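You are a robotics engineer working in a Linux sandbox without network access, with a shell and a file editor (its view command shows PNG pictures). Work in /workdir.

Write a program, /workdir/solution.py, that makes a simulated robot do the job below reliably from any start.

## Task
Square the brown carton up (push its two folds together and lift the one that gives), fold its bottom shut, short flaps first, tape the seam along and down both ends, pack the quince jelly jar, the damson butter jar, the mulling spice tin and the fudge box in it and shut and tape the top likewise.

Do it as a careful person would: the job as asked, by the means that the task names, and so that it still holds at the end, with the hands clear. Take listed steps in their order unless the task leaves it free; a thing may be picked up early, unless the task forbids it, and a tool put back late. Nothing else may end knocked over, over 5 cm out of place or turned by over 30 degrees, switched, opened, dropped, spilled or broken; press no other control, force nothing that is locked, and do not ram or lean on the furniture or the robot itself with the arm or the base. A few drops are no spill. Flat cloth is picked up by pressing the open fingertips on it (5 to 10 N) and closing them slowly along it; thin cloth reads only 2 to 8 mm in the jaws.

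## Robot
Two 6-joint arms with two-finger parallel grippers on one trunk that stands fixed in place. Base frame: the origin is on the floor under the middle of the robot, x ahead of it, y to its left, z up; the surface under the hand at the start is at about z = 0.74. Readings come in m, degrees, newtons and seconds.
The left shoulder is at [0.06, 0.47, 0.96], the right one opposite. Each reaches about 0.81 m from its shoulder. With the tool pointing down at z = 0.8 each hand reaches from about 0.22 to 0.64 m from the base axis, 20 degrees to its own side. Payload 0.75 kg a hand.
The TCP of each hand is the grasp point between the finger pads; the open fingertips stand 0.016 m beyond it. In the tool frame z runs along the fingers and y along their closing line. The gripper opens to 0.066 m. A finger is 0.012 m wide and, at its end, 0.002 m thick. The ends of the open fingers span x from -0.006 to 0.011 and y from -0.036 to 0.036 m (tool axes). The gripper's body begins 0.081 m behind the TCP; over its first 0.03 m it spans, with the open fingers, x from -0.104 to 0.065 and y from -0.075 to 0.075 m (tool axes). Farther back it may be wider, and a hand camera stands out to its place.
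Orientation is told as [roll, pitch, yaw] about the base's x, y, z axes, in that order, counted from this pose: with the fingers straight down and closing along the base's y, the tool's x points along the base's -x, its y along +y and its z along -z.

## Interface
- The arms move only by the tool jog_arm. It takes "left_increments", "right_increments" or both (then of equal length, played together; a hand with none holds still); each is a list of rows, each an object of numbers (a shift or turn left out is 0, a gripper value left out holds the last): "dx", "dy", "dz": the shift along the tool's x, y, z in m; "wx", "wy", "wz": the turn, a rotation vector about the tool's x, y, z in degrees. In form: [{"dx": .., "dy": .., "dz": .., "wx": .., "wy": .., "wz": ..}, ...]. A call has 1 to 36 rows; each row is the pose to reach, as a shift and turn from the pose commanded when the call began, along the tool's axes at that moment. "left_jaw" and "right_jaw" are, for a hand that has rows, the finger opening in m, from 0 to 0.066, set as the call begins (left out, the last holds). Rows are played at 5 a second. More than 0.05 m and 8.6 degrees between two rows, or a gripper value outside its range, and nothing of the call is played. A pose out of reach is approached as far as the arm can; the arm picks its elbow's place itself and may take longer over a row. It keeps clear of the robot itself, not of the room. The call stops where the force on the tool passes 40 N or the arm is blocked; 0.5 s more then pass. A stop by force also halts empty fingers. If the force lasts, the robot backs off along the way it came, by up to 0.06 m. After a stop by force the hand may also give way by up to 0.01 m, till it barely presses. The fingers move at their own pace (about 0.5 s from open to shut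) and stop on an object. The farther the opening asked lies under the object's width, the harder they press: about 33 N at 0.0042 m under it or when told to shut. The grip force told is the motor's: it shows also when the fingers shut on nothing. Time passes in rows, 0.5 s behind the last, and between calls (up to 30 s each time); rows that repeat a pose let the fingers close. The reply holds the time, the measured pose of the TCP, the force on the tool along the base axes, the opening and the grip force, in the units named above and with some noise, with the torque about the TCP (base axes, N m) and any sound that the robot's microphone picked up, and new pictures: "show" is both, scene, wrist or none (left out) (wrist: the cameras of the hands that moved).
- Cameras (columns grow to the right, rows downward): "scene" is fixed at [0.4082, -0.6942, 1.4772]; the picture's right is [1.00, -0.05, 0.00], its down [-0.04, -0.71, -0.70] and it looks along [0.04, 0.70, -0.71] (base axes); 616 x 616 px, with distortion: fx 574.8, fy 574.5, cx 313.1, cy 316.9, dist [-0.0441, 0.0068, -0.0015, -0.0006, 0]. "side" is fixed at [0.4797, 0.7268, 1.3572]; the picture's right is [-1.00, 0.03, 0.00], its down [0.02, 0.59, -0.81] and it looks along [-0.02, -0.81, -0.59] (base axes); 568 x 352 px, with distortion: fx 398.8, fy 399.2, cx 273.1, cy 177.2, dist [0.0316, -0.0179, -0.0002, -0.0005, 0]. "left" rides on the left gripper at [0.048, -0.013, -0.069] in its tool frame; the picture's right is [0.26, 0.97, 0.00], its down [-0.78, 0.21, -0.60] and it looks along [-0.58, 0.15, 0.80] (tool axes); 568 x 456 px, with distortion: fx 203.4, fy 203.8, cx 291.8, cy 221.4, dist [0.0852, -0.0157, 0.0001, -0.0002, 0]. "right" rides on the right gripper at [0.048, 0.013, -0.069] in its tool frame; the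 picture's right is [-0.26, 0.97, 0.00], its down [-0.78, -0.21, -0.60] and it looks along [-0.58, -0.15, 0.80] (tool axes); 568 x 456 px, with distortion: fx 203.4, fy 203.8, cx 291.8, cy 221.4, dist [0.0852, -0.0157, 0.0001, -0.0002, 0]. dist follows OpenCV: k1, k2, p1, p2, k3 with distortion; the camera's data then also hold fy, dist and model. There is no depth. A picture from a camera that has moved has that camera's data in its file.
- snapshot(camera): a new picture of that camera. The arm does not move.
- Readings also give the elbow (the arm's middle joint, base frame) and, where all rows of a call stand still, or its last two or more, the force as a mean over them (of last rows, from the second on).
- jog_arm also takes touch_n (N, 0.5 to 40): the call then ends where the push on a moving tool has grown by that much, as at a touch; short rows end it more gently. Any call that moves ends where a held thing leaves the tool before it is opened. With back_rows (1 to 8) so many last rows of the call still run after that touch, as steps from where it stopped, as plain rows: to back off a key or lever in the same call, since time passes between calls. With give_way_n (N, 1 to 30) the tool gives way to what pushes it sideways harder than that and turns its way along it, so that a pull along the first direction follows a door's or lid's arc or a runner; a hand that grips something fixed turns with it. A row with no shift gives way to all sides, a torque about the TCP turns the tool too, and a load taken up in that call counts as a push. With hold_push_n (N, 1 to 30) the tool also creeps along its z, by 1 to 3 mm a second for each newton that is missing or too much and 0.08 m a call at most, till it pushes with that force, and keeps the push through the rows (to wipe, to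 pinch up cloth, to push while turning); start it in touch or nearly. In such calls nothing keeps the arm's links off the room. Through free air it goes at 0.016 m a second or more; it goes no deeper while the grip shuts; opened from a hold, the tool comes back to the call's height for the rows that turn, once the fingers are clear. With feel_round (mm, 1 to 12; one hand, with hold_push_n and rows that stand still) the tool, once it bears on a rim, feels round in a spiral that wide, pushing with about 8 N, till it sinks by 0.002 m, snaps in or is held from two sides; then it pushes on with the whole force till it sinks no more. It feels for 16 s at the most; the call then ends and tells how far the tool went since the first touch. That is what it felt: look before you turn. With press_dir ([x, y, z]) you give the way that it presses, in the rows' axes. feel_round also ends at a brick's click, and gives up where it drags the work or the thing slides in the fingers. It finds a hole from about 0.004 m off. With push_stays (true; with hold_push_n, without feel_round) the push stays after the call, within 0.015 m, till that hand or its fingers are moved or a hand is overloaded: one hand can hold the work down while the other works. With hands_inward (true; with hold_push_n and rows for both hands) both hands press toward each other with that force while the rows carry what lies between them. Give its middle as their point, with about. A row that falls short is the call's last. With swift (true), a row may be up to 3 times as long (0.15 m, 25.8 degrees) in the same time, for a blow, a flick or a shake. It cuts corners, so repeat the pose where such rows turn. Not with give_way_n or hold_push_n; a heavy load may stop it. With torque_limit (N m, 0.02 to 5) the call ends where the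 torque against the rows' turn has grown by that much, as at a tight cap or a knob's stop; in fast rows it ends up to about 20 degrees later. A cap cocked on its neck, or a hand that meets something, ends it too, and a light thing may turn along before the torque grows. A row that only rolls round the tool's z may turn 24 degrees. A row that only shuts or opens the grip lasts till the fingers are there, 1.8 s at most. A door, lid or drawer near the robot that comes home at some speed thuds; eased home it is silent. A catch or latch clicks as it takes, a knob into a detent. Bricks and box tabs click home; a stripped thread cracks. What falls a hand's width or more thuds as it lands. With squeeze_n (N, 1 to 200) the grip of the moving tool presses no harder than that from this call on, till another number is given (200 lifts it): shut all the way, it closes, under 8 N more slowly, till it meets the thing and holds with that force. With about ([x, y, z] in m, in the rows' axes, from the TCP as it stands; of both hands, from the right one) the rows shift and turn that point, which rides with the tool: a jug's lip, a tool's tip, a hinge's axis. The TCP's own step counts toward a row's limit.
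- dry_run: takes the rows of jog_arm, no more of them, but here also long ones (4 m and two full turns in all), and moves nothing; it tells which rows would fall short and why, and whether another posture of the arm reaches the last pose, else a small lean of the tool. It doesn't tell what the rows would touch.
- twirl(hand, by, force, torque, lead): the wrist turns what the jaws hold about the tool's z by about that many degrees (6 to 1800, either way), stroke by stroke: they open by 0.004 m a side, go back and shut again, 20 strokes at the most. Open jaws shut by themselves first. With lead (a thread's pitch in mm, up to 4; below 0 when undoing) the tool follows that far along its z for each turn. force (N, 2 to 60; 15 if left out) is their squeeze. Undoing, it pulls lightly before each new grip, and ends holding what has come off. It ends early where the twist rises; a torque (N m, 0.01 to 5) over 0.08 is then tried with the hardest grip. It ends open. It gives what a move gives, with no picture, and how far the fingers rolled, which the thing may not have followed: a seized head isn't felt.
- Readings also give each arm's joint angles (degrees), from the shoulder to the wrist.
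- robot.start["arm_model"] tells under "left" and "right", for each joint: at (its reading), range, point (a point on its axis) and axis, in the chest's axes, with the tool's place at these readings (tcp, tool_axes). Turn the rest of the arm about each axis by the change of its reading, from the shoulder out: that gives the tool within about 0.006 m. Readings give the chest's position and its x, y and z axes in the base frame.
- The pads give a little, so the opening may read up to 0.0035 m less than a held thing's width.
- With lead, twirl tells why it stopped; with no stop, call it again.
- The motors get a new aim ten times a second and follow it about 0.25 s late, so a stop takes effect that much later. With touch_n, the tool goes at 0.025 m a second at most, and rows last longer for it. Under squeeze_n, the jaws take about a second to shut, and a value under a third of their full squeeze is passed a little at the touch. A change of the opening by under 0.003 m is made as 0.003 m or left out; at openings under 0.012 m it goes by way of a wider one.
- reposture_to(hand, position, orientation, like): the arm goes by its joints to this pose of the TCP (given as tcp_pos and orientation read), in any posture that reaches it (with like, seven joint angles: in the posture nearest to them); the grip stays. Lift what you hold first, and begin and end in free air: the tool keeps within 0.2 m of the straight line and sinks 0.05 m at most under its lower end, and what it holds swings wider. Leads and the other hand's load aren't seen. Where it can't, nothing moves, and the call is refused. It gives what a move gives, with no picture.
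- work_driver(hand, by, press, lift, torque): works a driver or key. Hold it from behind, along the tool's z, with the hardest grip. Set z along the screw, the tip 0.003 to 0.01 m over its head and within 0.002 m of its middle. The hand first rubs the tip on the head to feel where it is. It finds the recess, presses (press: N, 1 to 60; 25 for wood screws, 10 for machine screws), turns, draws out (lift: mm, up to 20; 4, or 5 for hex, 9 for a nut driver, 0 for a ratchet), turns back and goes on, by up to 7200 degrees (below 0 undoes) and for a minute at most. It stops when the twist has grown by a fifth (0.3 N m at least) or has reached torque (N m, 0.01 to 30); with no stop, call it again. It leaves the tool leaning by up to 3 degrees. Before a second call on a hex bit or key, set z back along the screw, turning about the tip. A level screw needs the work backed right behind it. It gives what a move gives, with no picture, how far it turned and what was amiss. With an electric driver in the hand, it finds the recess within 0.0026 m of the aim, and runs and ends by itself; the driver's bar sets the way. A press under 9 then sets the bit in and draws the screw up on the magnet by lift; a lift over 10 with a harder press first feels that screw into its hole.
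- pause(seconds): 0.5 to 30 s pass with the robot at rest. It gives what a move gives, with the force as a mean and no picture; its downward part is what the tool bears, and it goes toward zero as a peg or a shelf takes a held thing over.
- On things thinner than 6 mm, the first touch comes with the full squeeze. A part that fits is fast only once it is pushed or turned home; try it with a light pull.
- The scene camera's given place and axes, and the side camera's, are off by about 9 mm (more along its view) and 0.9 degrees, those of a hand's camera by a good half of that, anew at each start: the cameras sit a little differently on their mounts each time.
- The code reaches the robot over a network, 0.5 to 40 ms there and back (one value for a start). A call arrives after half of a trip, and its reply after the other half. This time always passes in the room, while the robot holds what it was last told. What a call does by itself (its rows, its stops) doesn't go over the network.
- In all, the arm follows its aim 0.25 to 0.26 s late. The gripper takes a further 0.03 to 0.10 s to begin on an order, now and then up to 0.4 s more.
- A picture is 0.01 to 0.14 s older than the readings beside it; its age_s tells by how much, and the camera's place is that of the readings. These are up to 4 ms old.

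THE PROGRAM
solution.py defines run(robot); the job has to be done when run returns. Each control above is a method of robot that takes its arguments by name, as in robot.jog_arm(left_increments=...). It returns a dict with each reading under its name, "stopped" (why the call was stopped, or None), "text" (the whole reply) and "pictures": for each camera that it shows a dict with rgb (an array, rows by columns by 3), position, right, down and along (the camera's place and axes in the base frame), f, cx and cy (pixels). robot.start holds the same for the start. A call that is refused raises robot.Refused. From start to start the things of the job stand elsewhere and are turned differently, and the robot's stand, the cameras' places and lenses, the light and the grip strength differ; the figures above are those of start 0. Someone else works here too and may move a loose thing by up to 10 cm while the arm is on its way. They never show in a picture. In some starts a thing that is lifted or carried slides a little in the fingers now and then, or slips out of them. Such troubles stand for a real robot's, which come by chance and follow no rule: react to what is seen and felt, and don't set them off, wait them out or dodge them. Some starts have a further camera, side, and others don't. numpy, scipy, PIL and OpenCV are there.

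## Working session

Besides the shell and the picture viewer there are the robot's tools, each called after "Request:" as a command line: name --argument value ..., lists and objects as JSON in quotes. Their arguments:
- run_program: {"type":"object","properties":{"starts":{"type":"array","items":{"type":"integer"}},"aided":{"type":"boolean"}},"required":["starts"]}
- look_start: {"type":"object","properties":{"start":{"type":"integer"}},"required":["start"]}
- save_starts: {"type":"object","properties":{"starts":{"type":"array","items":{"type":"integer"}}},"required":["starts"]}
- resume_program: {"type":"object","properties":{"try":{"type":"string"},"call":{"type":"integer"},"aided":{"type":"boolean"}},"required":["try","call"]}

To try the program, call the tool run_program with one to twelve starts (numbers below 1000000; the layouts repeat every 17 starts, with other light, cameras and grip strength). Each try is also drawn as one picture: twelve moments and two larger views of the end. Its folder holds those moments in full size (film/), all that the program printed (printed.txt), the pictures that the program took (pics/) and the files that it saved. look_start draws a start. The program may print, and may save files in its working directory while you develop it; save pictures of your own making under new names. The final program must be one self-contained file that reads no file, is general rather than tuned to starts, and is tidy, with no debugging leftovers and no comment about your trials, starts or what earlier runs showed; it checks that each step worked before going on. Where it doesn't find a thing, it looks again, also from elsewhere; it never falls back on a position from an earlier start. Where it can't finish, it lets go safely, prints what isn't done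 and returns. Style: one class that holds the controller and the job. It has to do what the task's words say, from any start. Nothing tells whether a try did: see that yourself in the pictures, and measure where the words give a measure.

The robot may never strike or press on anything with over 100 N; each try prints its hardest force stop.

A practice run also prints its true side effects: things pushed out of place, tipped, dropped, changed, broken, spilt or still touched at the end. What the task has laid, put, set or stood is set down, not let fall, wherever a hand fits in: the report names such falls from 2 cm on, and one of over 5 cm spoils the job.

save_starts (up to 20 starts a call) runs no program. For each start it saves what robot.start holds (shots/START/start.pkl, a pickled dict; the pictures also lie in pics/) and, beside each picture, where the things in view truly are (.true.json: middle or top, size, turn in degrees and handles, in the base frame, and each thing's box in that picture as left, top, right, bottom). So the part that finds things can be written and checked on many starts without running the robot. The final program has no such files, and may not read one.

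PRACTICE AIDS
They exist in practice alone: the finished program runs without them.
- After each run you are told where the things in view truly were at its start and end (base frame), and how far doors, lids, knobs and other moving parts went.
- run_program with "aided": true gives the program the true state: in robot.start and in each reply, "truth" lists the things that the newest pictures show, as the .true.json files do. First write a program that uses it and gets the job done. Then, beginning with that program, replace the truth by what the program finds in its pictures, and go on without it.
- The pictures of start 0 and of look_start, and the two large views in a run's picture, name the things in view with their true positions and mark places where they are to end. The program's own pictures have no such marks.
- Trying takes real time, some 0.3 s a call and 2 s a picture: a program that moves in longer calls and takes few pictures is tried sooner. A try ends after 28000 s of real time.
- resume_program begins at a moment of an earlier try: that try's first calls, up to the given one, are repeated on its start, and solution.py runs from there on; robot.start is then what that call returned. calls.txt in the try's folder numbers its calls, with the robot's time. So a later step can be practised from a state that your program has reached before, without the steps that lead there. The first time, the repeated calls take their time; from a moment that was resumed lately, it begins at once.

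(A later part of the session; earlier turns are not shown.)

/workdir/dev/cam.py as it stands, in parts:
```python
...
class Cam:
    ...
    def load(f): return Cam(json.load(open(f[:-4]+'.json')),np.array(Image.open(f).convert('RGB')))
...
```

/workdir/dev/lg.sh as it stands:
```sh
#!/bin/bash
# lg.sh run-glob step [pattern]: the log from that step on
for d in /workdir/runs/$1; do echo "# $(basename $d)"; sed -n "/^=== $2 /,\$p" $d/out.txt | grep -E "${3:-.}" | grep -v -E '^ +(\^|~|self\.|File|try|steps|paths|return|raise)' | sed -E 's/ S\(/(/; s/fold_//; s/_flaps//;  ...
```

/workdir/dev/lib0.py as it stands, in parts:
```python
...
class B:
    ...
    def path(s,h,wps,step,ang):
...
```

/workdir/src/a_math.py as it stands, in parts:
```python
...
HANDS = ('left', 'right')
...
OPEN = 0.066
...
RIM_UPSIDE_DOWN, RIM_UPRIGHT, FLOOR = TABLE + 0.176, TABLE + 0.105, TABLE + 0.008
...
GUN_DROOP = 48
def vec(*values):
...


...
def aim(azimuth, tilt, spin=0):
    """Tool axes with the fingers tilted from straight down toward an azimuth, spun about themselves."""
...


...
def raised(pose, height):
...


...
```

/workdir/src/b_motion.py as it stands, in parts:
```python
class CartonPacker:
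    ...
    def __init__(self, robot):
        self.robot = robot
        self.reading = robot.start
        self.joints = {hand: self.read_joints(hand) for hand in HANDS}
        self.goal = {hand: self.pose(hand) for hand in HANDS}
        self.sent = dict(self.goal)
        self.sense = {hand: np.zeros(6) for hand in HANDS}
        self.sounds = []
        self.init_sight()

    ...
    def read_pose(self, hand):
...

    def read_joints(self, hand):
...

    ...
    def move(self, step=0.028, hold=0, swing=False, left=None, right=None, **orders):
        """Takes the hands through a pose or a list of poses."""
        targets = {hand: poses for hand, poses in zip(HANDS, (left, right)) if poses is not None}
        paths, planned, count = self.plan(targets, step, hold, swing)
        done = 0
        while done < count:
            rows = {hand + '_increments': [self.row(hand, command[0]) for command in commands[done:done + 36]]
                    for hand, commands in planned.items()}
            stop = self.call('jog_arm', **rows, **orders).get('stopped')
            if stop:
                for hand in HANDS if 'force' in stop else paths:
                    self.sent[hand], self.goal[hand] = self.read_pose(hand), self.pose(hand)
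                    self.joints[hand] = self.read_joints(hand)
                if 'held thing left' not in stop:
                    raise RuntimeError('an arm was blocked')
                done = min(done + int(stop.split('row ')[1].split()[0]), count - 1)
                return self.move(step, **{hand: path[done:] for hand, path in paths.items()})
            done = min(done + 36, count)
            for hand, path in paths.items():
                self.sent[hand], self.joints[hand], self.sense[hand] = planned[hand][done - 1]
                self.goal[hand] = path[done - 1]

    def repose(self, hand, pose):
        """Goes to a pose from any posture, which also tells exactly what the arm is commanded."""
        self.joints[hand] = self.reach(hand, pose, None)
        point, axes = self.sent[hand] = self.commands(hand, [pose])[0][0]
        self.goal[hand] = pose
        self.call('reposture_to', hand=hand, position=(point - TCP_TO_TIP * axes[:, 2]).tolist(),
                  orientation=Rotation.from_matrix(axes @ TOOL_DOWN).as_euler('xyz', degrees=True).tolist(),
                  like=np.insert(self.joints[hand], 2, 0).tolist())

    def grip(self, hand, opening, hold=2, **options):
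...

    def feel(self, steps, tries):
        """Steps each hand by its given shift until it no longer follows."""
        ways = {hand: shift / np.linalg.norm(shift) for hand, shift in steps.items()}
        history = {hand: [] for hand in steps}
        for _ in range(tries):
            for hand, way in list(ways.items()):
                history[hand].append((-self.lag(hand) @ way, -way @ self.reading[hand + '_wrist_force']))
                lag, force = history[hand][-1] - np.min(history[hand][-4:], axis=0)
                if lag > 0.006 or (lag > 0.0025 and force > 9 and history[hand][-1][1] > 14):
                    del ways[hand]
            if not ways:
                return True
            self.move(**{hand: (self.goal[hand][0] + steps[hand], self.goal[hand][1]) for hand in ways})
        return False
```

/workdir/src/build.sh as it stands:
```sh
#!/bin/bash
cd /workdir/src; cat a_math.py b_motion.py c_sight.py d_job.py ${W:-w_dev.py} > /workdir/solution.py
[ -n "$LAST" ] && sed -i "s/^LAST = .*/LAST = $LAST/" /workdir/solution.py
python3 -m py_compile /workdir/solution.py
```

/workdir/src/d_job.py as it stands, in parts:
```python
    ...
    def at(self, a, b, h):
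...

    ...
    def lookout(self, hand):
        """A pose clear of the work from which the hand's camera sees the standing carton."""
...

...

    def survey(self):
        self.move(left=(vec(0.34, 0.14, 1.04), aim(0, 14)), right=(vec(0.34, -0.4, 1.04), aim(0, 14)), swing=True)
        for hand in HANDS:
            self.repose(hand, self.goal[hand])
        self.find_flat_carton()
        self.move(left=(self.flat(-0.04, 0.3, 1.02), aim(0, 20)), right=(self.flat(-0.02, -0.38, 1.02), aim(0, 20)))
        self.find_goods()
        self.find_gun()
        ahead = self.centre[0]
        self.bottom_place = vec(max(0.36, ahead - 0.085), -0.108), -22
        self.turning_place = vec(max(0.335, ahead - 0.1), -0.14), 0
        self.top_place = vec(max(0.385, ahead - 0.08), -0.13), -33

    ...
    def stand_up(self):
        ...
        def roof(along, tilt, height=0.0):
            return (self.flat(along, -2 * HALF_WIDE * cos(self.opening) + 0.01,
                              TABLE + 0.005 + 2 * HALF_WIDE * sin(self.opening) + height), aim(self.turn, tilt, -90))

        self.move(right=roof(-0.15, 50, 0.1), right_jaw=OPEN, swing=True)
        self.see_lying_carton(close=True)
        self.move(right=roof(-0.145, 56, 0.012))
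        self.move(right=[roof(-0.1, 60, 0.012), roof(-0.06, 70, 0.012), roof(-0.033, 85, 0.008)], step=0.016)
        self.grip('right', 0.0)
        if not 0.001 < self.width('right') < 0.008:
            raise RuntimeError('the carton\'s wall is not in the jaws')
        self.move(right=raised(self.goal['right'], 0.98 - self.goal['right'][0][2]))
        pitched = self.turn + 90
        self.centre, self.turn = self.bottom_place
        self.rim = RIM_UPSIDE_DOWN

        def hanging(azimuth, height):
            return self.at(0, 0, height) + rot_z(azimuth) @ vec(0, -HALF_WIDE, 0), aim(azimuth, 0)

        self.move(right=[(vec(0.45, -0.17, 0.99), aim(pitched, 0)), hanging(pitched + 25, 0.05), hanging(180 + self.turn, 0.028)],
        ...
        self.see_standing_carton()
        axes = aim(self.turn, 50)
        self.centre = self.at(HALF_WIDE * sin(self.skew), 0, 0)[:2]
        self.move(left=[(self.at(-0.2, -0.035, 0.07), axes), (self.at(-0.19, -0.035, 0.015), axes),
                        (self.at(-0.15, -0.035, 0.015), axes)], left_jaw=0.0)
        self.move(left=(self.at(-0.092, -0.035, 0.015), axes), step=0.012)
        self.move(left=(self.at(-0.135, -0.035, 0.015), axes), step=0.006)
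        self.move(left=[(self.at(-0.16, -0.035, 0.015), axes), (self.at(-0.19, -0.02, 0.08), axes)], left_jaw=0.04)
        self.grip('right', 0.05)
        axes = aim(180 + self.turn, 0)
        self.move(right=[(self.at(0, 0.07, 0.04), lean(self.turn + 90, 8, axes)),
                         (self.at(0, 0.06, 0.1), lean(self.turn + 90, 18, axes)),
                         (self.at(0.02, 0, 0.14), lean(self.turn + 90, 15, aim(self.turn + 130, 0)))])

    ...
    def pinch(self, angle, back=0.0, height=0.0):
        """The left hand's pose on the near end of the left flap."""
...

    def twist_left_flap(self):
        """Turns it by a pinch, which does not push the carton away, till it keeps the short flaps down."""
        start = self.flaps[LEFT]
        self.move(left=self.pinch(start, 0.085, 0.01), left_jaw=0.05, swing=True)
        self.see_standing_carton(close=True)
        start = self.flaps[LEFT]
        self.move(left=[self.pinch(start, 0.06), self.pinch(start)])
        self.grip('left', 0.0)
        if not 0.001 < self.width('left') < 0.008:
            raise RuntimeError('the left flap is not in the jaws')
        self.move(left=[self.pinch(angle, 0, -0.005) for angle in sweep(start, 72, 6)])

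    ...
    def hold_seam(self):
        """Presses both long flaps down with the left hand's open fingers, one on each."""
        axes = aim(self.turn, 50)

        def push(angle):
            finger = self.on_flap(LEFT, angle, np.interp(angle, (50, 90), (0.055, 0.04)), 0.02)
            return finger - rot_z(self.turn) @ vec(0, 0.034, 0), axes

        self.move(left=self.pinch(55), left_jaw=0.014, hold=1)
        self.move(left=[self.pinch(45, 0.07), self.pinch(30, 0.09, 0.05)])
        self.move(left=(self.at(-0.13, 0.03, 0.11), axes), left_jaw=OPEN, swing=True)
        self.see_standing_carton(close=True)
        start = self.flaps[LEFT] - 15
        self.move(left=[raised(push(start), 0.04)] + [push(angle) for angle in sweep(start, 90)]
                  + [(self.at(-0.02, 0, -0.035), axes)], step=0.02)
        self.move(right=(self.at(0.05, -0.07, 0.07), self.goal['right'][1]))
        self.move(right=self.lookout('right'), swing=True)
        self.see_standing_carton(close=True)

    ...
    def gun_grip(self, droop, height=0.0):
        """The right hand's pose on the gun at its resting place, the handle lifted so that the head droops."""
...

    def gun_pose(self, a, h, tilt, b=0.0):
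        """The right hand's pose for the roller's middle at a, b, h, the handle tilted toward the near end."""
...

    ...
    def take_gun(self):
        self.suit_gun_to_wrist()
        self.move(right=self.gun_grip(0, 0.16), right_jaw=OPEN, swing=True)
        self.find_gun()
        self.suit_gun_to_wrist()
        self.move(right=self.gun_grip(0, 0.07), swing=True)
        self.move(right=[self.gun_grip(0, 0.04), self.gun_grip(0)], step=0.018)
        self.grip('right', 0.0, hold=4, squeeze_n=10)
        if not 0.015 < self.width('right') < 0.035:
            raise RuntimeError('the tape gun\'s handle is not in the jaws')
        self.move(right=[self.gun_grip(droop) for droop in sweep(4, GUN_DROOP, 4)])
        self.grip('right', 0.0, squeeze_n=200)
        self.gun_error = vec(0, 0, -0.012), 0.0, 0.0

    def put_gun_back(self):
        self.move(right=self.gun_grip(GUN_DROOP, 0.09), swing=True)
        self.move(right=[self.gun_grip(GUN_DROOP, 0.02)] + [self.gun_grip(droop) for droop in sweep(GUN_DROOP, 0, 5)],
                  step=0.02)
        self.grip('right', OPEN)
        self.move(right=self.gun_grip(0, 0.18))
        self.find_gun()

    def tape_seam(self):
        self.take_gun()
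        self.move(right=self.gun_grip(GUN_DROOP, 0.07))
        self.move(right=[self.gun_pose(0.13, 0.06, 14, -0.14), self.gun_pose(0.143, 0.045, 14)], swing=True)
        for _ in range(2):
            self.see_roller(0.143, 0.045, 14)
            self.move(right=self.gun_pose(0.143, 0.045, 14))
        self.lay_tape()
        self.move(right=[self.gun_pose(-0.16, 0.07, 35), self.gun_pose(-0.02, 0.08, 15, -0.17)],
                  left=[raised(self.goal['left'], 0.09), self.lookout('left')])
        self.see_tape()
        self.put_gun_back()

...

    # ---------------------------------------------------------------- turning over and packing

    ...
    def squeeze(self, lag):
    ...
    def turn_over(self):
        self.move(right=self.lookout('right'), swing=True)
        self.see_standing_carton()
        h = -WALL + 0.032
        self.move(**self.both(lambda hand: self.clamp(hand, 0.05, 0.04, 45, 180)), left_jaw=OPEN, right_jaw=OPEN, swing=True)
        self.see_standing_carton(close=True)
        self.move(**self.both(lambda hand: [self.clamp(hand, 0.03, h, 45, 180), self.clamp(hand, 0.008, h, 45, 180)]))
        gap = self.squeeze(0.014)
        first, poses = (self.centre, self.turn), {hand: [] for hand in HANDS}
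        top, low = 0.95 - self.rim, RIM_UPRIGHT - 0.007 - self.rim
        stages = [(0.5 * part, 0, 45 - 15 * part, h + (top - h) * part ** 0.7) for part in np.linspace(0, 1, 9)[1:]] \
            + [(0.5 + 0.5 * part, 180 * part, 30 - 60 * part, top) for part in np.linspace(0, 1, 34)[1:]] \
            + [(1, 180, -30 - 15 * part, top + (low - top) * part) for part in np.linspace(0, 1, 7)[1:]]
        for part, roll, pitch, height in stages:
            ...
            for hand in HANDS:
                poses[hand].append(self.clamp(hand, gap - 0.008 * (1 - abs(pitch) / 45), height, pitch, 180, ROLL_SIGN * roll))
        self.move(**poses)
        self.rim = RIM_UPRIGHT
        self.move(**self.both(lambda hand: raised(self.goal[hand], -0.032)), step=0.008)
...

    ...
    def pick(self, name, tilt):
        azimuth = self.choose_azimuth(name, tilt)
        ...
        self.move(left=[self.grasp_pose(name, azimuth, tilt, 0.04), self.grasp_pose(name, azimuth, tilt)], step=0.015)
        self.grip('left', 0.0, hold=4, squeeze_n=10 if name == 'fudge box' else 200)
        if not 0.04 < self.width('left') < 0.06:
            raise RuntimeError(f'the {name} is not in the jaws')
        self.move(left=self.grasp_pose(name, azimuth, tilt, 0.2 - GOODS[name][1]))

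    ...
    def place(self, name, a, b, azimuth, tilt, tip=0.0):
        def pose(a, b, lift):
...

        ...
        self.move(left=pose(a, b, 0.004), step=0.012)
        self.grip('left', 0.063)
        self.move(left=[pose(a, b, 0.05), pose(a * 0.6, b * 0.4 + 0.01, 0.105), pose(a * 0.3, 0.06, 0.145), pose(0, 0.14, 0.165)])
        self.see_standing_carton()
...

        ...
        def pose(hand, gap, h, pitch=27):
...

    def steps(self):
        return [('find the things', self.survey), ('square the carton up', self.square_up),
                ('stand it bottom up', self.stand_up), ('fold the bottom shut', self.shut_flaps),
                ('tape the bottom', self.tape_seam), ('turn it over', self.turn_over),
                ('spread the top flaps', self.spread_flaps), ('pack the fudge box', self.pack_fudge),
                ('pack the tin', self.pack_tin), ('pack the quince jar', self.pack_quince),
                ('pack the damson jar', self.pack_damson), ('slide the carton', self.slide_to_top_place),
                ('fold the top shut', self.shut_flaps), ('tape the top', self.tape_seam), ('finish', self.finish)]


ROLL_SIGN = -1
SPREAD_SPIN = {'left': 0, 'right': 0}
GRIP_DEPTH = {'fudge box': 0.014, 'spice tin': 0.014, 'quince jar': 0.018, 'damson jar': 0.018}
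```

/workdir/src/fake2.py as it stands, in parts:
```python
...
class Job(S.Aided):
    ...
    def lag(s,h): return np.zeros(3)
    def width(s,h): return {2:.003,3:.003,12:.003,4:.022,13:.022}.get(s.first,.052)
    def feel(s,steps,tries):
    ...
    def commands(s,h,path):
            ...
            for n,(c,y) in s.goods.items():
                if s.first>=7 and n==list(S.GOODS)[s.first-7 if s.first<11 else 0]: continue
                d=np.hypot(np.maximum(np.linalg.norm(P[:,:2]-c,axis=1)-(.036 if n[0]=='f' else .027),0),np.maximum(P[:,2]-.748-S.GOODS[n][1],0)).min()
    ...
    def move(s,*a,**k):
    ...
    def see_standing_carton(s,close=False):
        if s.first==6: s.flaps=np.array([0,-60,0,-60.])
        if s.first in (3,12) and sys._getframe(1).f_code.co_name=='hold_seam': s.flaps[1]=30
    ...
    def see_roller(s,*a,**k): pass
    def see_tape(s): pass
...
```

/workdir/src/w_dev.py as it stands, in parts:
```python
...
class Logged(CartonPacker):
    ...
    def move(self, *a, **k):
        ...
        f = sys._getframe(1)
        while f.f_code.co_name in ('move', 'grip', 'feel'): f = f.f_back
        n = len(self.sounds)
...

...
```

```bash
cd /workdir/src; python3 - <<'E'
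s=open('d_job.py').read()
i=s.index("    def tape_seam(self):"); j=s.index("    # ---------------------------------------------------------------- turning over")
new='''    def fetch_gun(self):
        self.take_gun()
        self.move(right=self.gun_grip(GUN_DROOP, 0.07))
        self.move(right=[self.gun_pose(0.13, 0.06, 14, -0.14), self.gun_pose(0.143, 0.045, 14)], swing=True)
        for _ in range(2):
            self.see_roller(0.143, 0.045, 14)
            self.move(right=self.gun_pose(0.143, 0.045, 14))

    def lay_tape(self):
        """One stroke up the far wall, along the seam and down the near wall, where the blade cuts it."""
        gun = self.gun_pose
        self.move(right=gun(0.143, -0.055, 14), step=0.02)
        self.move(right=gun(0.097, -0.055, 14), step=0.01)
        self.move(right=[gun(0.097, -0.005, 12), gun(0.1, 0.012, 10), gun(0.095, 0.014, 10), gun(0.085, 0, 10),
                         gun(0.05, -0.004, 10)], step=0.008)
        self.see_roller(0.05, 0.015, 10, pressed=True)
        axes = aim(self.turn - 70, 55)
        self.move(left=(self.at(-0.04, 0, 0.05), aim(self.turn, 50)))
        self.move(left=[(self.at(-0.08, 0.07, 0.06), aim(self.turn - 30, 30)), (self.at(0, 0.06, 0.04), axes)], swing=True)
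        self.move(left=[(self.at(0, 0.052, 0.004), axes), (self.at(-0.003, 0.063, -0.028), axes)], left_jaw=0.04, step=0.018)
        self.move(right=[gun(0.02, -0.004, 14), gun(-0.02, -0.004, 22), gun(-0.07, -0.004, 34), gun(-0.12, -0.002, 46)],
                  step=0.012)
        self.move(right=[gun(-0.15, 0.0, 54)], step=0.008)
        self.move(right=[gun(-0.148, -0.02, 60)], step=0.008)
        self.move(right=[gun(-0.115, -0.03, 60)], step=0.008)
        self.move(right=[gun(-0.112, -0.065, 60)], step=0.008)
        self.move(right=gun(-0.112, -0.065, 45))
        self.move(right=gun(-0.114, -0.06, 30))
        self.move(right=gun(-0.16, -0.04, 35), step=0.012)
        self.move(right=[gun(-0.16, 0.07, 35), gun(-0.02, 0.08, 15, -0.17)],
                  left=[raised(self.goal['left'], 0.09), self.lookout('left')])
        self.see_tape()

'''
s=s[:i]+new+s[j:]
i=s.index("    def steps(self):"); j=s.index("ROLL_SIGN = ")
s=s[:i]+'''    def steps(self):
        taping = [('fetch the tape gun', self.fetch_gun), ('lay the tape', self.lay_tape), ('put the gun back', self.put_gun_back)]
        return [('find the things', self.survey), ('square the carton up', self.square_up),
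                ('stand it bottom up', self.stand_up), ('fold the bottom shut', self.shut_flaps), *taping,
                ('turn it over', self.turn_over),
                ('spread the top flaps', self.spread_flaps), ('pack the fudge box', self.pack_fudge),
                ('pack the tin', self.pack_tin), ('pack the quince jar', self.pack_quince),
                ('pack the damson jar', self.pack_damson), ('slide the carton', self.slide_to_top_place),
                ('fold the top shut', self.shut_flaps), *taping, ('finish', self.finish)]


'''+s[j:]
s=s.replace("""        self.move(**poses)
        self.rim = RIM_UPRIGHT""","""        for k in range(0, 47, 3):
            self.move(**{hand: poses[hand][k:k + 3] for hand in HANDS})
        self.rim = RIM_UPRIGHT""").replace("gap = self.squeeze(0.014)","gap = self.squeeze(0.022)")
open('d_job.py','w').write(s)
import pickle
f='/workdir/runs/045_start16/states.pkl'; S=pickle.load(open(f,'rb'))
for v in S.values():
    if v['first']==5: v['first']=7
pickle.dump(S,open(f,'wb'))
s=open('fake2.py').read()
s=s.replace("{2:.003,3:.003,12:.003,4:.022,13:.022}","{2:.003,3:.003,14:.003,4:.022,15:.022}").replace("s.first>=7 and n==list(S.GOODS)[s.first-7 if s.first<11 else 0]","s.first>=9 and n==list(S.GOODS)[s.first-9 if s.first<13 else 0]").replace("s.first==6:","s.first==8:").replace("(3,12)","(3,14)")
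open('fake2.py','w').write(s)
E
LAST=8 bash build.sh; python3 fake2.py 16 2>&1 | grep -v "q6" | grep -v '^[23] '| cut -c1-200
```

```text
16 ok 242; 
5 lay_tape 617 left fast joint : 16:-16
7 turn_over 647 right fast joint : 16:-16
```

Request:
resume_program --try "043_start16" --call 123 --aided true

```text
start 16: the program ran to its end; ended at 208 s after 50 calls; force stops 1, the hardest at 55 N; side effects: none; picture: runs/046_start16/film.png
truly, at the start (base frame, m): brown carton middle [0.37, -0.19, 0.742], turned -90.0 degrees; quince jelly jar middle [0.45, 0.175, 0.784], turned -84.0 degrees; brown carton inside top [0.325, -0.19, 0.818], turned -90.0 degrees; damson butter jar middle [0.45, 0.085, 0.784], turned -84.0 degrees; mulling spice tin middle [0.35, 0.175, 0.773], turned -98.0 degrees; fudge box middle [0.35, 0.085, 0.766], turned -87.0 degrees; preserves board middle [0.4, 0.13, 0.744], turned -90.0 degrees; brown carton left bottom flap middle [0.285, -0.155, 0.748], turned to 0.0 degrees (shut 90.0, open 0.0); brown carton left wall middle [0.37, -0.155, 0.748], turned to 2.0 degrees (shut 90.0, open 0.0); brown carton front bottom flap middle [0.281, -0.19, 0.742], turned to 0.0 degrees (shut 90.0, open 0.0); brown carton left top flap middle [0.455, -0.155, 0.748], turned to 0.0 degrees (shut 90.0, open 0.0); brown carton back bottom flap middle [0.281, -0.34, 0.751], turned to 0.0 degrees (shut 90.0, open 0.0); brown carton back wall middle [0.37, -0.34, 0.751], turned to 178.0 degrees (shut 90.0, open 0.0); brown carton front top flap middle [0.459, -0.19, 0.742], turned to 0.0 degrees (shut 90.0, open 0.0); brown carton right bottom flap middle [0.285, -0.375, 0.744], turned to -0.0 degrees (shut 90.0, open 0.0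); brown carton right wall middle [0.37, -0.375, 0.744], turned to 2.0 degrees (shut 90.0, open 0.0)
truly, at the end (base frame, m): brown carton middle [0.397, -0.194, 0.866], turned -20.0 degrees; quince jelly jar middle [0.45, 0.175, 0.784], turned -84.0 degrees; damson butter jar middle [0.45, 0.085, 0.784], turned -84.0 degrees; mulling spice tin middle [0.35, 0.175, 0.773], turned -98.0 degrees; fudge box middle [0.35, 0.085, 0.766], turned -87.0 degrees; red tape gun middle [0.463, -0.613, 0.769], turned -11.0 degrees; brown carton back bottom flap middle [0.442, -0.079, 0.94], turned to 52.3 degrees (shut 90.0, open 0.0); brown carton left bottom flap middle [0.355, -0.098, 0.914], turned to 88.2 degrees (shut 90.0, open 0.0); brown carton front bottom flap middle [0.407, -0.166, 0.94], turned to 52.5 degrees (shut 90.0, open 0.0); brown carton left wall middle [0.319, -0.084, 0.866], turned to 88.6 degrees (shut 90.0, open 0.0); brown carton back wall middle [0.452, -0.051, 0.866], turned to 91.4 degrees (shut 90.0, open 0.0); brown carton right bottom flap middle [0.494, -0.147, 0.914], turned to 88.1 degrees (shut 90.0, open 0.0); brown carton left top flap middle [0.319, -0.084, 0.782], turned to -0.0 degrees (shut 90.0, open 0.0); brown carton front top flap middle [0.397, -0.193, 0.778], turned to 2.0 degrees (shut 90.0, open 0.0); brown carton right wall middle [0.53, -0.161, 0.866], turned to 88.6 degrees (shut 90.0, open 0.0); brown carton back top flap middle [0.452, -0.052, 0.778], turned to 1.4 degrees (shut 90.0, open 0.0)
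truly, parts that move: brown carton left bottom flap turns from 90 (shut) to 0 (open) degrees: 0 at the start, 0 to 90 on the way, 88.2 at the end; brown carton left wall turns from 90 (shut) to 0 (open) degrees: 2 at the start, 2 to 88.6 on the way, 88.6 at the end; brown carton front bottom flap turns from 90 (shut) to 0 (open) degrees: 0 at the start, 0 to 86 on the way, 52.5 at the end; brown carton left top flap turns from 90 (shut) to 0 (open) degrees: 0 at the start, 0 to 0 on the way, -0 at the end; brown carton back bottom flap turns from 90 (shut) to 0 (open) degrees: 0 at the start, 0 to 90.3 on the way, 52.3 at the end; brown carton back wall turns from 90 (shut) to 0 (open) degrees: 178 at the start, 91.4 to 178 on the way, 91.4 at the end; brown carton front top flap turns from 90 (shut) to 0 (open) degrees: 0 at the start, 0 to 4.6 on the way, 2 at the end; brown carton right bottom flap turns from 90 (shut) to 0 (open) degrees: -0 at the start, -0 to 90 on the way, 88.1 at the end
```

```bash
cd /workdir; W=170 dev/lg.sh "046*" 5 | grep -v '^ see' | sed -E 's/F90 L90 N90 R90//; s/F=\[[^]]*\]//g; s/w=66//g'
```

```text
# 046_start16
=== 5 lay the tape call=146 W=224
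[147] lay_tape:599(426,-122,866) A-20 t90 sk2 F89 L82 N89 R76 |r e=[-1 2 3]  w=0
[148] lay_tape:600(426,-122,866) A-20 t90 sk2 F89 L82 N89 R76 |r e=[-1 1 1]  w=0
[149] lay_tape:601(426,-122,866) A-20 t90 sk2 F89 L81 N89 R75 |r e=[-2 0 1]  w=0
[154] lay_tape:605(424,-122,866) A-20 t90 sk1 F88 L52 N88 R52 |l e=[-3 -6 52]  
[155] lay_tape:606(424,-122,866) A-20 t90 sk1 F88 L52 N88 R52 |l e=[1 -7 60]  
[156] lay_tape:607(424,-122,866) A-20 t90 sk1 F88 L52 N88 R52 |l e=[7 -12 60]  w=40
[157] lay_tape:608(424,-122,866) A-20 t90 sk1 F88 L52 N88 R52 |r e=[-2 -1 -5]  w=0
[158] lay_tape:610(424,-122,866) A-20 t90 sk1 F88 L52 N88 R52 |r e=[-2 -1 -3]  w=0
[159] lay_tape:611(424,-122,866) A-20 t90 sk1 F88 L52 N88 R52 |r e=[-1 0 -2]  w=0
[160] lay_tape:612(424,-122,866) A-20 t90 sk1 F88 L52 N88 R52 |r e=[-2 0 -5]  w=0
[161] lay_tape:613(424,-122,866) A-20 t90 sk1 F88 L52 N88 R52 |r e=[0 -1 -1]  w=0
[162] lay_tape:614(424,-122,866) A-20 t90 sk1 F88 L52 N88 R52 |r e=[0 -1 -3]  w=0
[163] lay_tape:615(424,-122,866) A-20 t90 sk1 F88 L52 N88 R52 |r e=[-2 0 0]  w=0
[164] lay_tape:616(424,-122,866) A-20 t90 sk1 F88 L52 N88 R52 |r e=[-2 0 -2]  w=0
[165] lay_tape:617(424,-122,866) A-20 t90 sk1 F88 L52 N88 R52 |l e=[-7 3 43]  w=40 |r e=[-3 0 3]  w=0
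=== 6 put the gun back call=169 W=386
[171] put_gun_back:581(424,-122,866) A-20 t90 sk1 F88 L52 N88 R52 |r e=[2 -1 8]  w=0
[172] put_gun_back:582(424,-122,866) A-20 t90 sk1 F88 L52 N88 R52 |r e=[0 0 0]  w=0 STOP stopped in row 16 (right hand): the force on the tool passed its limit 
=== FAILED Traceback (most recent call last):
 step=0.02)
RuntimeError: an arm was blocked
```

```bash
cd /workdir; W=210 dev/lg.sh "046*" 4 | head -18 | sed -E 's/F90 L90 N90//; s/\(425,-124,866\) A-20 t90 sk1//'; python3 - <<'E'
import pickle,numpy as np
L=pickle.load(open('/workdir/runs/046_start16/log.pkl','rb'))
for e in L:
    if e['n'] in (130,131,132,133,134,135): print(e['n'],e['L']['time'],e['L'].get('stopped'),e['L']['right_grip_width'],e['L']['right_grasp_force'],[l for l in e['L']['text'].splitlines() if 'heard' in l or 'slid' in l])
E
```

```text
# 046_start16
=== 4 fetch the tape gun call=123 W=0
[125] take_gun:568  R86 |r e=[0 0 0] F=[-11 5 -2] w=65
 gun [0.449, -0.602, 0.769] -9.0 0
[128] take_gun:571  R86 |r e=[1 -2 3] F=[3 -1 5] w=65
[129] take_gun:572  R86 |r e=[0 -1 -1] F=[0 0 4] w=65
[130] take_gun:573  R86 |r e=[-1 0 -3] F=[0 0 6] w=22
[132] take_gun:576(426,-124,866) A-20 t90 sk2 F90 L86 N89 R82 |r e=[1 0 9] F=[-13 4 -2] w=0
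[132] take_gun:576(426,-124,866) A-20 t90 sk2 F90 L86 N89 R82 |r e=[1 0 9] F=[-13 4 -2] w=0
[133] take_gun:577(426,-124,866) A-20 t90 sk2 F90 L86 N89 R81 |r e=[2 0 9] F=[-13 4 -2] w=0
[134] fetch_gun:590(426,-124,866) A-20 t90 sk2 F90 L85 N89 R80 |r e=[1 2 7] F=[0 0 -8] w=0
[136] fetch_gun:591(426,-122,866) A-20 t90 sk2 F89 L82 N89 R77 |r e=[-5 0 7] F=[-19 -9 -12] w=0
[141] fetch_gun:594(426,-122,866) A-20 t90 sk2 F89 L82 N89 R77 |r e=[-4 0 7] F=[-17 -9 -12] w=0
[146] fetch_gun:594(426,-122,866) A-20 t90 sk2 F89 L82 N89 R77 |r e=[-4 0 7] F=[-17 -8 -11] w=0
=== 5 lay the tape call=146 W=224
[147] lay_tape:599(426,-122,866) A-20 t90 sk2 F89 L82 N89 R76 |r e=[-1 2 3] F=[17 9 4] w=0
[148] lay_tape:600(426,-122,866) A-20 t90 sk2 F89 L82 N89 R76 |r e=[-1 1 1] F=[16 8 3] w=0
[149] lay_tape:601(426,-122,866) A-20 t90 sk2 F89 L81 N89 R75 |r e=[-2 0 1] F=[15 9 7] w=0
130 140.7 None 0.022 9.9 []
131 143.5 stopped in row 8 (right hand): the held thing left the tool; the commanded pose is now the measured one 0.0 6.0 []
132 144.8 None 0.0 6.5 []
133 145.9 None 0.0 6.5 []
134 147.0 None 0.0 6.3 []
135 154.8 None 0.0 6.3 []
```

```bash
cd /workdir/src; python3 - <<'E'
s=open('b_motion.py').read()
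i=s.index("            if stop:\n"); j=s.index("            done = min(done + 36, count)")
s=s[:i]+'''            if stop:
                self.after_stop(stop, [hand for hand in HANDS if hand not in paths])
                done = min(done + int(stop.split('row ')[1].split()[0]), count - 1)
                return self.move(step, **{hand: path[done:] for hand, path in paths.items()})
'''+s[j:]
s=s.replace('''    def repose(self''','''    def after_stop(self, stop, idle):
        """A stop slackens both arms: an idle one presses again. Only letting go of a flap is no trouble."""
        goals = dict(self.goal)
        for hand in HANDS:
            self.sent[hand], self.goal[hand] = self.read_pose(hand), self.pose(hand)
            self.joints[hand] = self.read_joints(hand)
        culprit = 'left' if 'left hand' in stop else 'right'
        for hand in idle:
            if hand != culprit:
                self.move(**{hand: goals[hand]})
        if 'held thing left' not in stop:
            raise RuntimeError(f'the {culprit} arm was blocked')
        if self.held[culprit]:
            name, self.held[culprit] = self.held[culprit], None
            raise RuntimeError(f'the {name} slipped out of the fingers')

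    def repose(self''').replace("        self.sounds = []\n","        self.held = {hand: None for hand in HANDS}\n        self.sounds = []\n")
s=s.replace('''    def feel(self''','''    def take(self, hand, name, least, most, **options):
        """Shuts the jaws and checks that something of the right width is in them."""
        self.grip(hand, 0.0, **options)
        if not least < self.width(hand) < most:
            raise RuntimeError(f'the {name} is not in the jaws')
        self.held[hand] = name

    def release(self, hand, opening, **options):
        self.held[hand] = None
        self.grip(hand, opening, **options)

    def feel(self''')
open('b_motion.py','w').write(s)
s=open('d_job.py').read()
s=s.replace('''        self.grip('right', 0.0)
        if not 0.001 < self.width('right') < 0.008:
            raise RuntimeError('the carton\\'s wall is not in the jaws')
''','''        self.take('right', 'carton', 0.001, 0.008)
''').replace("        self.grip('right', 0.05)\n","        self.release('right', 0.05)\n")
s=s.replace('''        self.grip('left', 0.0)
        if not 0.001 < self.width('left') < 0.008:
            raise RuntimeError('the left flap is not in the jaws')
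''','''        self.take('left', 'left flap', 0.001, 0.008)
''').replace("        self.move(left=self.pinch(55), left_jaw=0.014, hold=1)","        self.held['left'] = None\n        self.move(left=self.pinch(55), left_jaw=0.014, hold=1)")
s=s.replace('''        self.grip('right', 0.0, hold=4, squeeze_n=10)
        if not 0.015 < self.width('right') < 0.035:
            raise RuntimeError('the tape gun\\'s handle is not in the jaws')
''','''        self.take('right', 'tape gun', 0.015, 0.035, hold=4, squeeze_n=10)
''').replace("        self.grip('right', OPEN)\n","        self.release('right', OPEN)\n")
s=s.replace('''        self.grip('left', 0.0, hold=4, squeeze_n=10 if name == 'fudge box' else 200)
        if not 0.04 < self.width('left') < 0.06:
            raise RuntimeError(f'the {name} is not in the jaws')
''','''        self.take('left', name, 0.04, 0.06, hold=4, squeeze_n=10 if name == 'fudge box' else 200)
''').replace("        self.grip('left', 0.063)\n","        self.release('left', 0.063)\n")
s=s.replace('''        self.take_gun()
        self.move(right=self.gun_grip(GUN_DROOP, 0.07))
        self.move(right=[self.gun_pose(0.13''','''        self.retry(self.take_gun, 'right')
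        self.move(right=[self.gun_pose(0.13''').replace('''        self.gun_error = vec(0, 0, -0.012), 0.0, 0.0
''','''        self.move(right=self.gun_grip(GUN_DROOP, 0.07))
        self.gun_error = vec(0, -0.01, -0.02), 0.0, 0.0
''')
s=s.replace('''    def survey(self):''','''    def retry(self, action, *hands, tries=3):
        """Runs an action; after trouble the hands let go and rise, and it begins again."""
        for _ in range(tries - 1):
            try:
                return action()
            except RuntimeError as trouble:
                print('again, as', trouble)
                for hand in hands:
                    self.release(hand, OPEN, squeeze_n=200)
                self.move(**{hand: raised(self.pose(hand), 0.08) for hand in hands})
        return action()

    def survey(self):''')
open('d_job.py','w').write(s)
s=open('w_dev.py').read()
s=s.replace("('move', 'grip', 'feel')","('move', 'grip', 'feel', 'take', 'release', 'after_stop')")
open('w_dev.py','w').write(s)
E
LAST=8 bash build.sh; python3 fake2.py 16 2>&1 | grep -v "q6" | grep -v '^[23] '| cut -c1-200
```

```text
16 ok 242; 
5 lay_tape 648 left fast joint : 16:-16
7 turn_over 678 right fast joint : 16:-16
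```

Request:
resume_program --try "043_start16" --call 123 --aided true

```text
start 16: the program ran to its end; ended at 248 s after 84 calls; force stops 1, the hardest at 40 N; side effects: gift carton back bottom is still touched; picture: runs/047_start16/film.png
truly, at the start (base frame, m): brown carton middle [0.37, -0.19, 0.742], turned -90.0 degrees; quince jelly jar middle [0.45, 0.175, 0.784], turned -84.0 degrees; brown carton inside top [0.325, -0.19, 0.818], turned -90.0 degrees; damson butter jar middle [0.45, 0.085, 0.784], turned -84.0 degrees; mulling spice tin middle [0.35, 0.175, 0.773], turned -98.0 degrees; fudge box middle [0.35, 0.085, 0.766], turned -87.0 degrees; preserves board middle [0.4, 0.13, 0.744], turned -90.0 degrees; brown carton left bottom flap middle [0.285, -0.155, 0.748], turned to 0.0 degrees (shut 90.0, open 0.0); brown carton left wall middle [0.37, -0.155, 0.748], turned to 2.0 degrees (shut 90.0, open 0.0); brown carton front bottom flap middle [0.281, -0.19, 0.742], turned to 0.0 degrees (shut 90.0, open 0.0); brown carton left top flap middle [0.455, -0.155, 0.748], turned to 0.0 degrees (shut 90.0, open 0.0); brown carton back bottom flap middle [0.281, -0.34, 0.751], turned to 0.0 degrees (shut 90.0, open 0.0); brown carton back wall middle [0.37, -0.34, 0.751], turned to 178.0 degrees (shut 90.0, open 0.0); brown carton front top flap middle [0.459, -0.19, 0.742], turned to 0.0 degrees (shut 90.0, open 0.0); brown carton right bottom flap middle [0.285, -0.375, 0.744], turned to -0.0 degrees (shut 90.0, open 0.0); brown carton right wall middle [0.37, -0.375, 0.744], turned to 2.0 degrees (shut 90.0, open 0.0)
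truly, at the end (base frame, m): brown carton middle [0.431, -0.223, 0.866], turned -15.0 degrees; quince jelly jar middle [0.45, 0.175, 0.784], turned -84.0 degrees; brown carton inside top [0.451, -0.149, 0.911], turned -15.0 degrees; damson butter jar middle [0.45, 0.085, 0.784], turned -84.0 degrees; mulling spice tin middle [0.35, 0.175, 0.773], turned -98.0 degrees; fudge box middle [0.35, 0.085, 0.766], turned -87.0 degrees; brown carton left bottom flap middle [0.381, -0.132, 0.913], turned to 89.9 degrees (shut 90.0, open 0.0); brown carton left wall middle [0.345, -0.121, 0.866], turned to 88.3 degrees (shut 90.0, open 0.0); brown carton front top flap middle [0.431, -0.223, 0.778], turned to 0.0 degrees (shut 90.0, open 0.0); brown carton back bottom flap middle [0.465, -0.113, 0.917], turned to 90.2 degrees (shut 90.0, open 0.0); brown carton left top flap middle [0.345, -0.121, 0.782], turned to -0.0 degrees (shut 90.0, open 0.0); brown carton front bottom flap middle [0.441, -0.186, 0.917], turned to 90.2 degrees (shut 90.0, open 0.0); brown carton back wall middle [0.474, -0.076, 0.866], turned to 91.7 degrees (shut 90.0, open 0.0); brown carton back top flap middle [0.474, -0.077, 0.778], turned to 2.4 degrees (shut 90.0, open 0.0); brown carton right bottom flap middle [0.524, -0.167, 0.913], turned to 89.9 degrees (shut 90.0, open 0.0); brown carton right wall middle [0.561, -0.178, 0.866], turned to 88.3 degrees (shut 90.0, open 0.0)
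truly, parts that move: brown carton left bottom flap turns from 90 (shut) to 0 (open) degrees: 0 at the start, 0 to 90 on the way, 89.9 at the end; brown carton left wall turns from 90 (shut) to 0 (open) degrees: 2 at the start, 2 to 88.4 on the way, 88.3 at the end; brown carton front bottom flap turns from 90 (shut) to 0 (open) degrees: 0 at the start, 0 to 90.3 on the way, 90.2 at the end; brown carton left top flap turns from 90 (shut) to 0 (open) degrees: 0 at the start, 0 to 0 on the way, -0 at the end; brown carton back bottom flap turns from 90 (shut) to 0 (open) degrees: 0 at the start, 0 to 90.3 on the way, 90.2 at the end; brown carton back wall turns from 90 (shut) to 0 (open) degrees: 178 at the start, 91.6 to 178 on the way, 91.7 at the end; brown carton front top flap turns from 90 (shut) to 0 (open) degrees: 0 at the start, -1.3 to 4.6 on the way, 0 at the end; brown carton right bottom flap turns from 90 (shut) to 0 (open) degrees: -0 at the start, -0 to 90 on the way, 89.9 at the end
```

```bash
cd /workdir; cat runs/047*/printed.txt; W=170 dev/lg.sh "047*" 5 | grep -v '^ see' | sed -E 's/F90 L90 N90 R90//; s/F=\[[^]]*\]//g; s/w=66//g'
```

```text
# 047_start16
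=== 5 lay the tape call=145 W=244
[146] lay_tape:630(425,-124,866) A-20 t90 sk1 F90 L90 N90 R86 |r e=[0 -1 -14]  w=22 roller[142 -2 -53] l14 s0
[147] lay_tape:631(426,-122,866) A-20 t90 sk2 F90 L90 N90 R86 |r e=[12 -11 -12]  w=22 roller[136 -8 -48] l22 s0
[148] lay_tape:632(426,-122,866) A-20 t90 sk1  |r e=[2 -1 3]  w=22 HEARD rip,rip,rip roller[68 0 15] l16 s1
 gun_error [3. -26. -25.] [-1. -6.]
[153] lay_tape:636(426,-122,866) A-20 t90 sk1  |l e=[2 1 -5]   roller[68 0 15] l16 s1
[154] lay_tape:637(426,-122,866) A-20 t90 sk1  |l e=[0 0 1]   roller[66 0 15] l16 s1
[155] lay_tape:638(426,-122,866) A-20 t90 sk1  |l e=[6 -6 32]  w=40 roller[67 0 15] l16 s1
[156] lay_tape:639(426,-122,866) A-20 t90 sk1  |r e=[0 -1 -4]  w=22 HEARD rip,rip,snap roller[-117 2 13] l46 s1
[157] lay_tape:641(426,-122,866) A-20 t90 sk1  |r e=[-1 -1 -5]  w=22 roller[-148 3 15] l54 s1
[158] lay_tape:642(426,-122,866) A-20 t90 sk1  |r e=[-1 -1 -6]  w=22 roller[-147 4 -6] l60 s1
[159] lay_tape:643(426,-122,866) A-20 t90 sk1  |r e=[-5 2 -9]  w=22 roller[-125 4 -27] l56 s1
[160] lay_tape:644(426,-122,866) A-20 t90 sk1  |r e=[-6 1 -7]  w=22 roller[-125 5 -63] l55 s2
[161] lay_tape:645(426,-122,866) A-20 t90 sk1  |r e=[-4 0 -10]  w=22 roller[-126 -2 -64] l41 s0
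[162] lay_tape:646(426,-122,866) A-20 t90 sk1  |r e=[-7 4 -5]  w=22 roller[-138 -1 -53] l25 s0
[163] lay_tape:647(426,-122,866) A-20 t90 sk1  |r e=[0 -1 -5]  w=22 roller[-173 -4 -32] l30 s0
[164] lay_tape:648(426,-122,866) A-20 t90 sk2  |l e=[2 0 -2]  w=40 |r e=[1 0 -6]  w=22 roller[-38 -180 88] l10 s-2
=== 6 put the gun back call=168 W=505
[170] put_gun_back:613(426,-122,866) A-20 t90 sk2  |r e=[0 -1 -3]  w=22 G[0.53, -0.618, 0.959] y-16.0 t47
[171] put_gun_back:614(426,-122,866) A-20 t90 sk2  |r e=[2 -4 0]  w=22
[172] put_gun_back:616(426,-122,866) A-20 t90 sk2  |r e=[2 -4 -1]  
[173] put_gun_back:617(426,-122,866) A-20 t90 sk2  |r e=[-1 0 -4]  
 gun [0.457, -0.606, 0.769] -9.0 0
=== 7 turn it over call=175 W=597
[177] turn_over:673(426,-122,866) A-20 t90 sk2  |r e=[0 0 0]  
[182] turn_over:676(426,-122,866) A-20 t90 sk2  |l e=[1 -1 1]   |r e=[0 -1 0]  
[187] turn_over:678(426,-122,866) A-20 t90 sk2  |l e=[0 2 4]   |r e=[1 -1 1]  
[188] squeeze:666(426,-120,866) A-20 t90 sk2  |l e=[5 4 2]   |r e=[2 -3 0]  
[189] squeeze:666(427,-116,866) A-20 t90 sk1  |l e=[11 10 -1]   |r e=[2 -6 -3]  
[190] squeeze:666(428,-115,866) A-20 t90 sk1  |l e=[17 15 -3]   |r e=[2 -10 -5]  
[191] turn_over:690(422,-119,866) A-16 t90 sk1  |l e=[20 18 -10]   |r e=[5 -7 -8]  
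[192] turn_over:690(411,-122,880) A-12 t88 sk2  |l e=[21 17 -11]   |r e=[4 -8 -7]  w=65
[193] turn_over:690(403,-127,902) A-10 t89 sk1  |l e=[21 16 -8]   |r e=[5 -10 -6]  w=65
[194] turn_over:690(426,-142,867) A-15 t90 sk1  |l e=[1 0 -5]   |r e=[2 0 0]  
[195] turn_over:690(426,-143,866) A-15 t90 sk1  |l e=[1 0 0]   |r e=[1 0 0]  
[196] turn_over:690(426,-143,866) A-15 t90 sk1  |l e=[1 0 -1]   |r e=[0 -1 -1]  
[197] turn_over:690(429,-144,866) A-15 t90 sk2  |l e=[-1 0 3]   |r e=[2 0 2]  w=65
[198] turn_over:690(436,-147,866) A-16 t90 sk1  |l e=[1 0 5]  w=65 |r e=[0 0 3]  w=65
[199] turn_over:690(441,-148,866) A-16 t90 sk1  |l e=[-2 -1 7]  w=65 |r e=[-1 1 3]  w=65
[200] turn_over:690(448,-150,866) A-15 t90 sk2  |l e=[-1 -3 3]  w=65 |r e=[-1 1 3]  w=65
[201] turn_over:690(452,-152,866) A-15 t90 sk2  |l e=[1 -1 -3]   |r e=[1 -1 -1]  
[202] turn_over:690(452,-152,866) A-15 t90 sk2  |l e=[0 0 -5]   |r e=[0 0 0]  
[203] turn_over:690(452,-152,866) A-15 t90 sk2  |l e=[0 1 -5]   |r e=[0 0 0]  
[204] turn_over:690(452,-152,866) A-15 t90 sk2  |l e=[1 0 1]   |r e=[0 -1 2]  
[205] turn_over:690(453,-148,867) A-15 t90 sk2  |l e=[7 -9 44]   |r e=[0 0 -1]  
[206] turn_over:690(452,-150,866) A-15 t90 sk1  |l e=[0 0 0]   |r e=[0 0 0]   STOP stopped in row 2 (left hand): the force on th
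=== FAILED Traceback (most recent call last):
RuntimeError: the left arm was blocked
```

```bash
cd /workdir/runs/047_start16; ls pics | grep png | tr '\n' ' '; python3 - <<'E'
import pickle,numpy as np
L=pickle.load(open('log.pkl','rb'))
for e in L:
    if 187<=e['n']<=195: r=e['L']; print(e['n'],r['time'],*[(np.round(np.array(r[h+'_tcp_pos'])*1000).astype(int).tolist(),r[h+'_orientation'],r[h+'_wrist_force']) for h in ('left','right')])
E
```

```text
146_scene.png 150_right.png 151_scene.png 162_left.png 163_right.png 164_side.png 165_scene.png 167_left.png 168_right.png 169_side.png 170_scene.png 176_left.png 177_right.png 178_side.png 179_scene.png 194_left.png 195_right.png 196_side.png 197_scene.png 204_right.png 205_scene.png 208_left.png 209_right.png 210_side.png 211_scene.png 213_left.png 214_right.png 215_side.png 216_scene.png 238_scene.png 187 227.9 ([459, -29, 862], [-0.4, 45.0, 69.8], [-18.2, 15.1, 2.6]) ([393, -216, 859], [0.1, 45.0, -110.1], [-8.4, -5.0, 4.0])
188 228.6 ([462, -31, 860], [-1.0, 44.6, 69.4], [-19.3, 18.9, 2.1]) ([395, -213, 859], [0.2, 44.9, -110.2], [-10.6, -9.3, 3.0])
189 229.3 ([466, -30, 858], [-1.5, 44.1, 69.4], [-18.7, 22.4, 1.9]) ([397, -211, 856], [0.4, 44.5, -110.0], [-12.5, -12.7, 2.6])
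190 230.0 ([470, -30, 856], [-1.9, 43.7, 69.4], [-18.0, 26.5, 1.3]) ([399, -210, 853], [0.7, 44.1, -109.9], [-12.7, -17.2, 4.0])
191 231.2 ([451, -29, 899], [-1.1, 48.8, 74.0], [25.4, -3.8, -3.2]) ([390, -212, 902], [1.0, 49.5, -105.5], [7.8, -6.6, -5.6])
192 232.3 ([430, -32, 930], [-1.2, 54.7, 77.4], [21.7, 0.7, -3.1]) ([378, -218, 933], [0.7, 54.8, -102.1], [9.3, -7.2, -5.5])
193 233.5 ([412, -34, 950], [-12.6, 59.6, 70.6], [19.1, 1.8, -3.5]) ([369, -223, 952], [11.7, 59.9, -90.4], [11.1, -12.9, -5.3])
194 234.6 ([386, -51, 951], [-44.7, 58.7, 40.6], [12.9, -12.9, -4.6]) ([361, -213, 956], [45.8, 58.7, -57.5], [1.4, 0.2, 6.1])
195 235.7 ([380, -52, 954], [-69.1, 48.4, 18.9], [0.7, -2.3, 6.0]) ([357, -214, 954], [69.0, 48.5, -34.9], [2.0, 2.2, 6.0])
```

```bash
cd /workdir/runs/047_start16; python3 /workdir/dev/mont.py n=3 w=430 pics/194_left.png pics/210_side.png pics/209_right.png pics/213_left.png pics/214_right.png pics/215_side.png
```

```text
6
```

View /tmp/m.png

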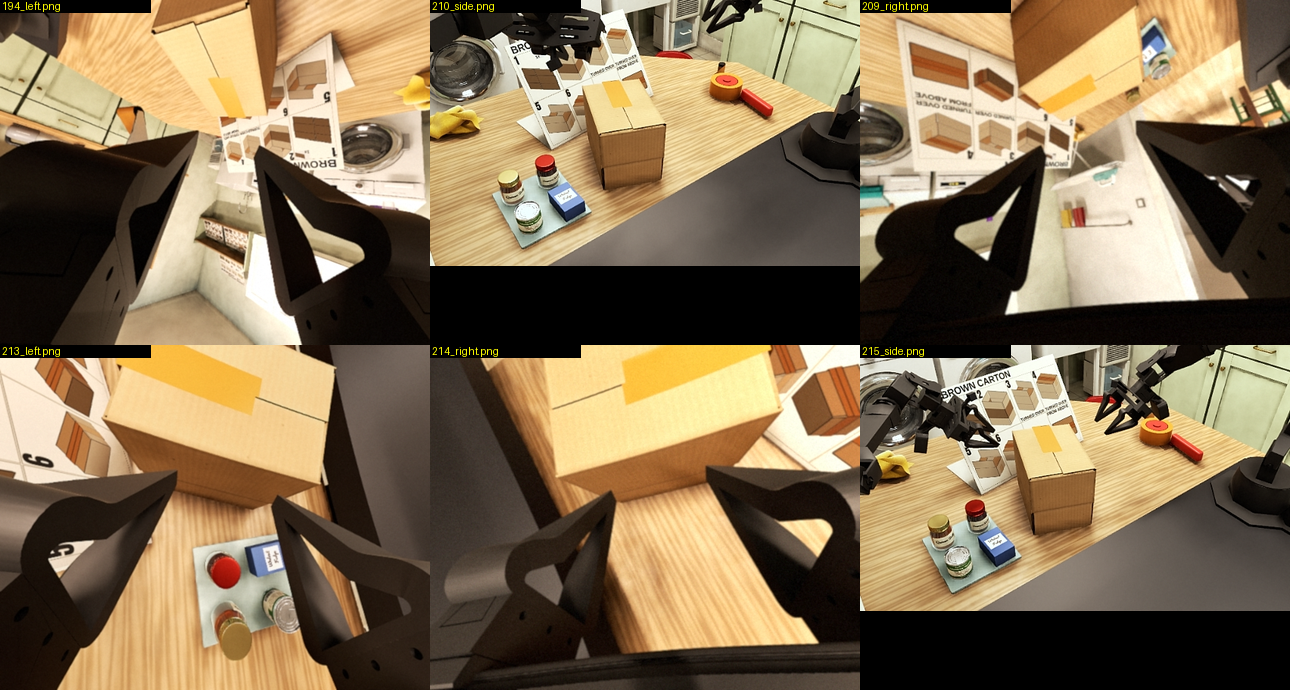

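```bash
cd /workdir/runs; for d in 00[7-9]* 010* 01[1-9]* 02*; do n=$(grep -c -i "snap'\|snap,\|snap$\|heard.*snap" $d/printed.txt $d/out.txt 2>/dev/null | awk -F: '{s+=$2} END{print s}'); r=$(cat $d/printed.txt $d/out.txt 2>/dev/null | grep -c "rip"); [ "$r" != 0 ] && echo $d $n $r; done
```

```text
014_start1 0 3
015_start1 0 3
017_start1 0 1
018_start1 0 1
019_start1 0 1
```

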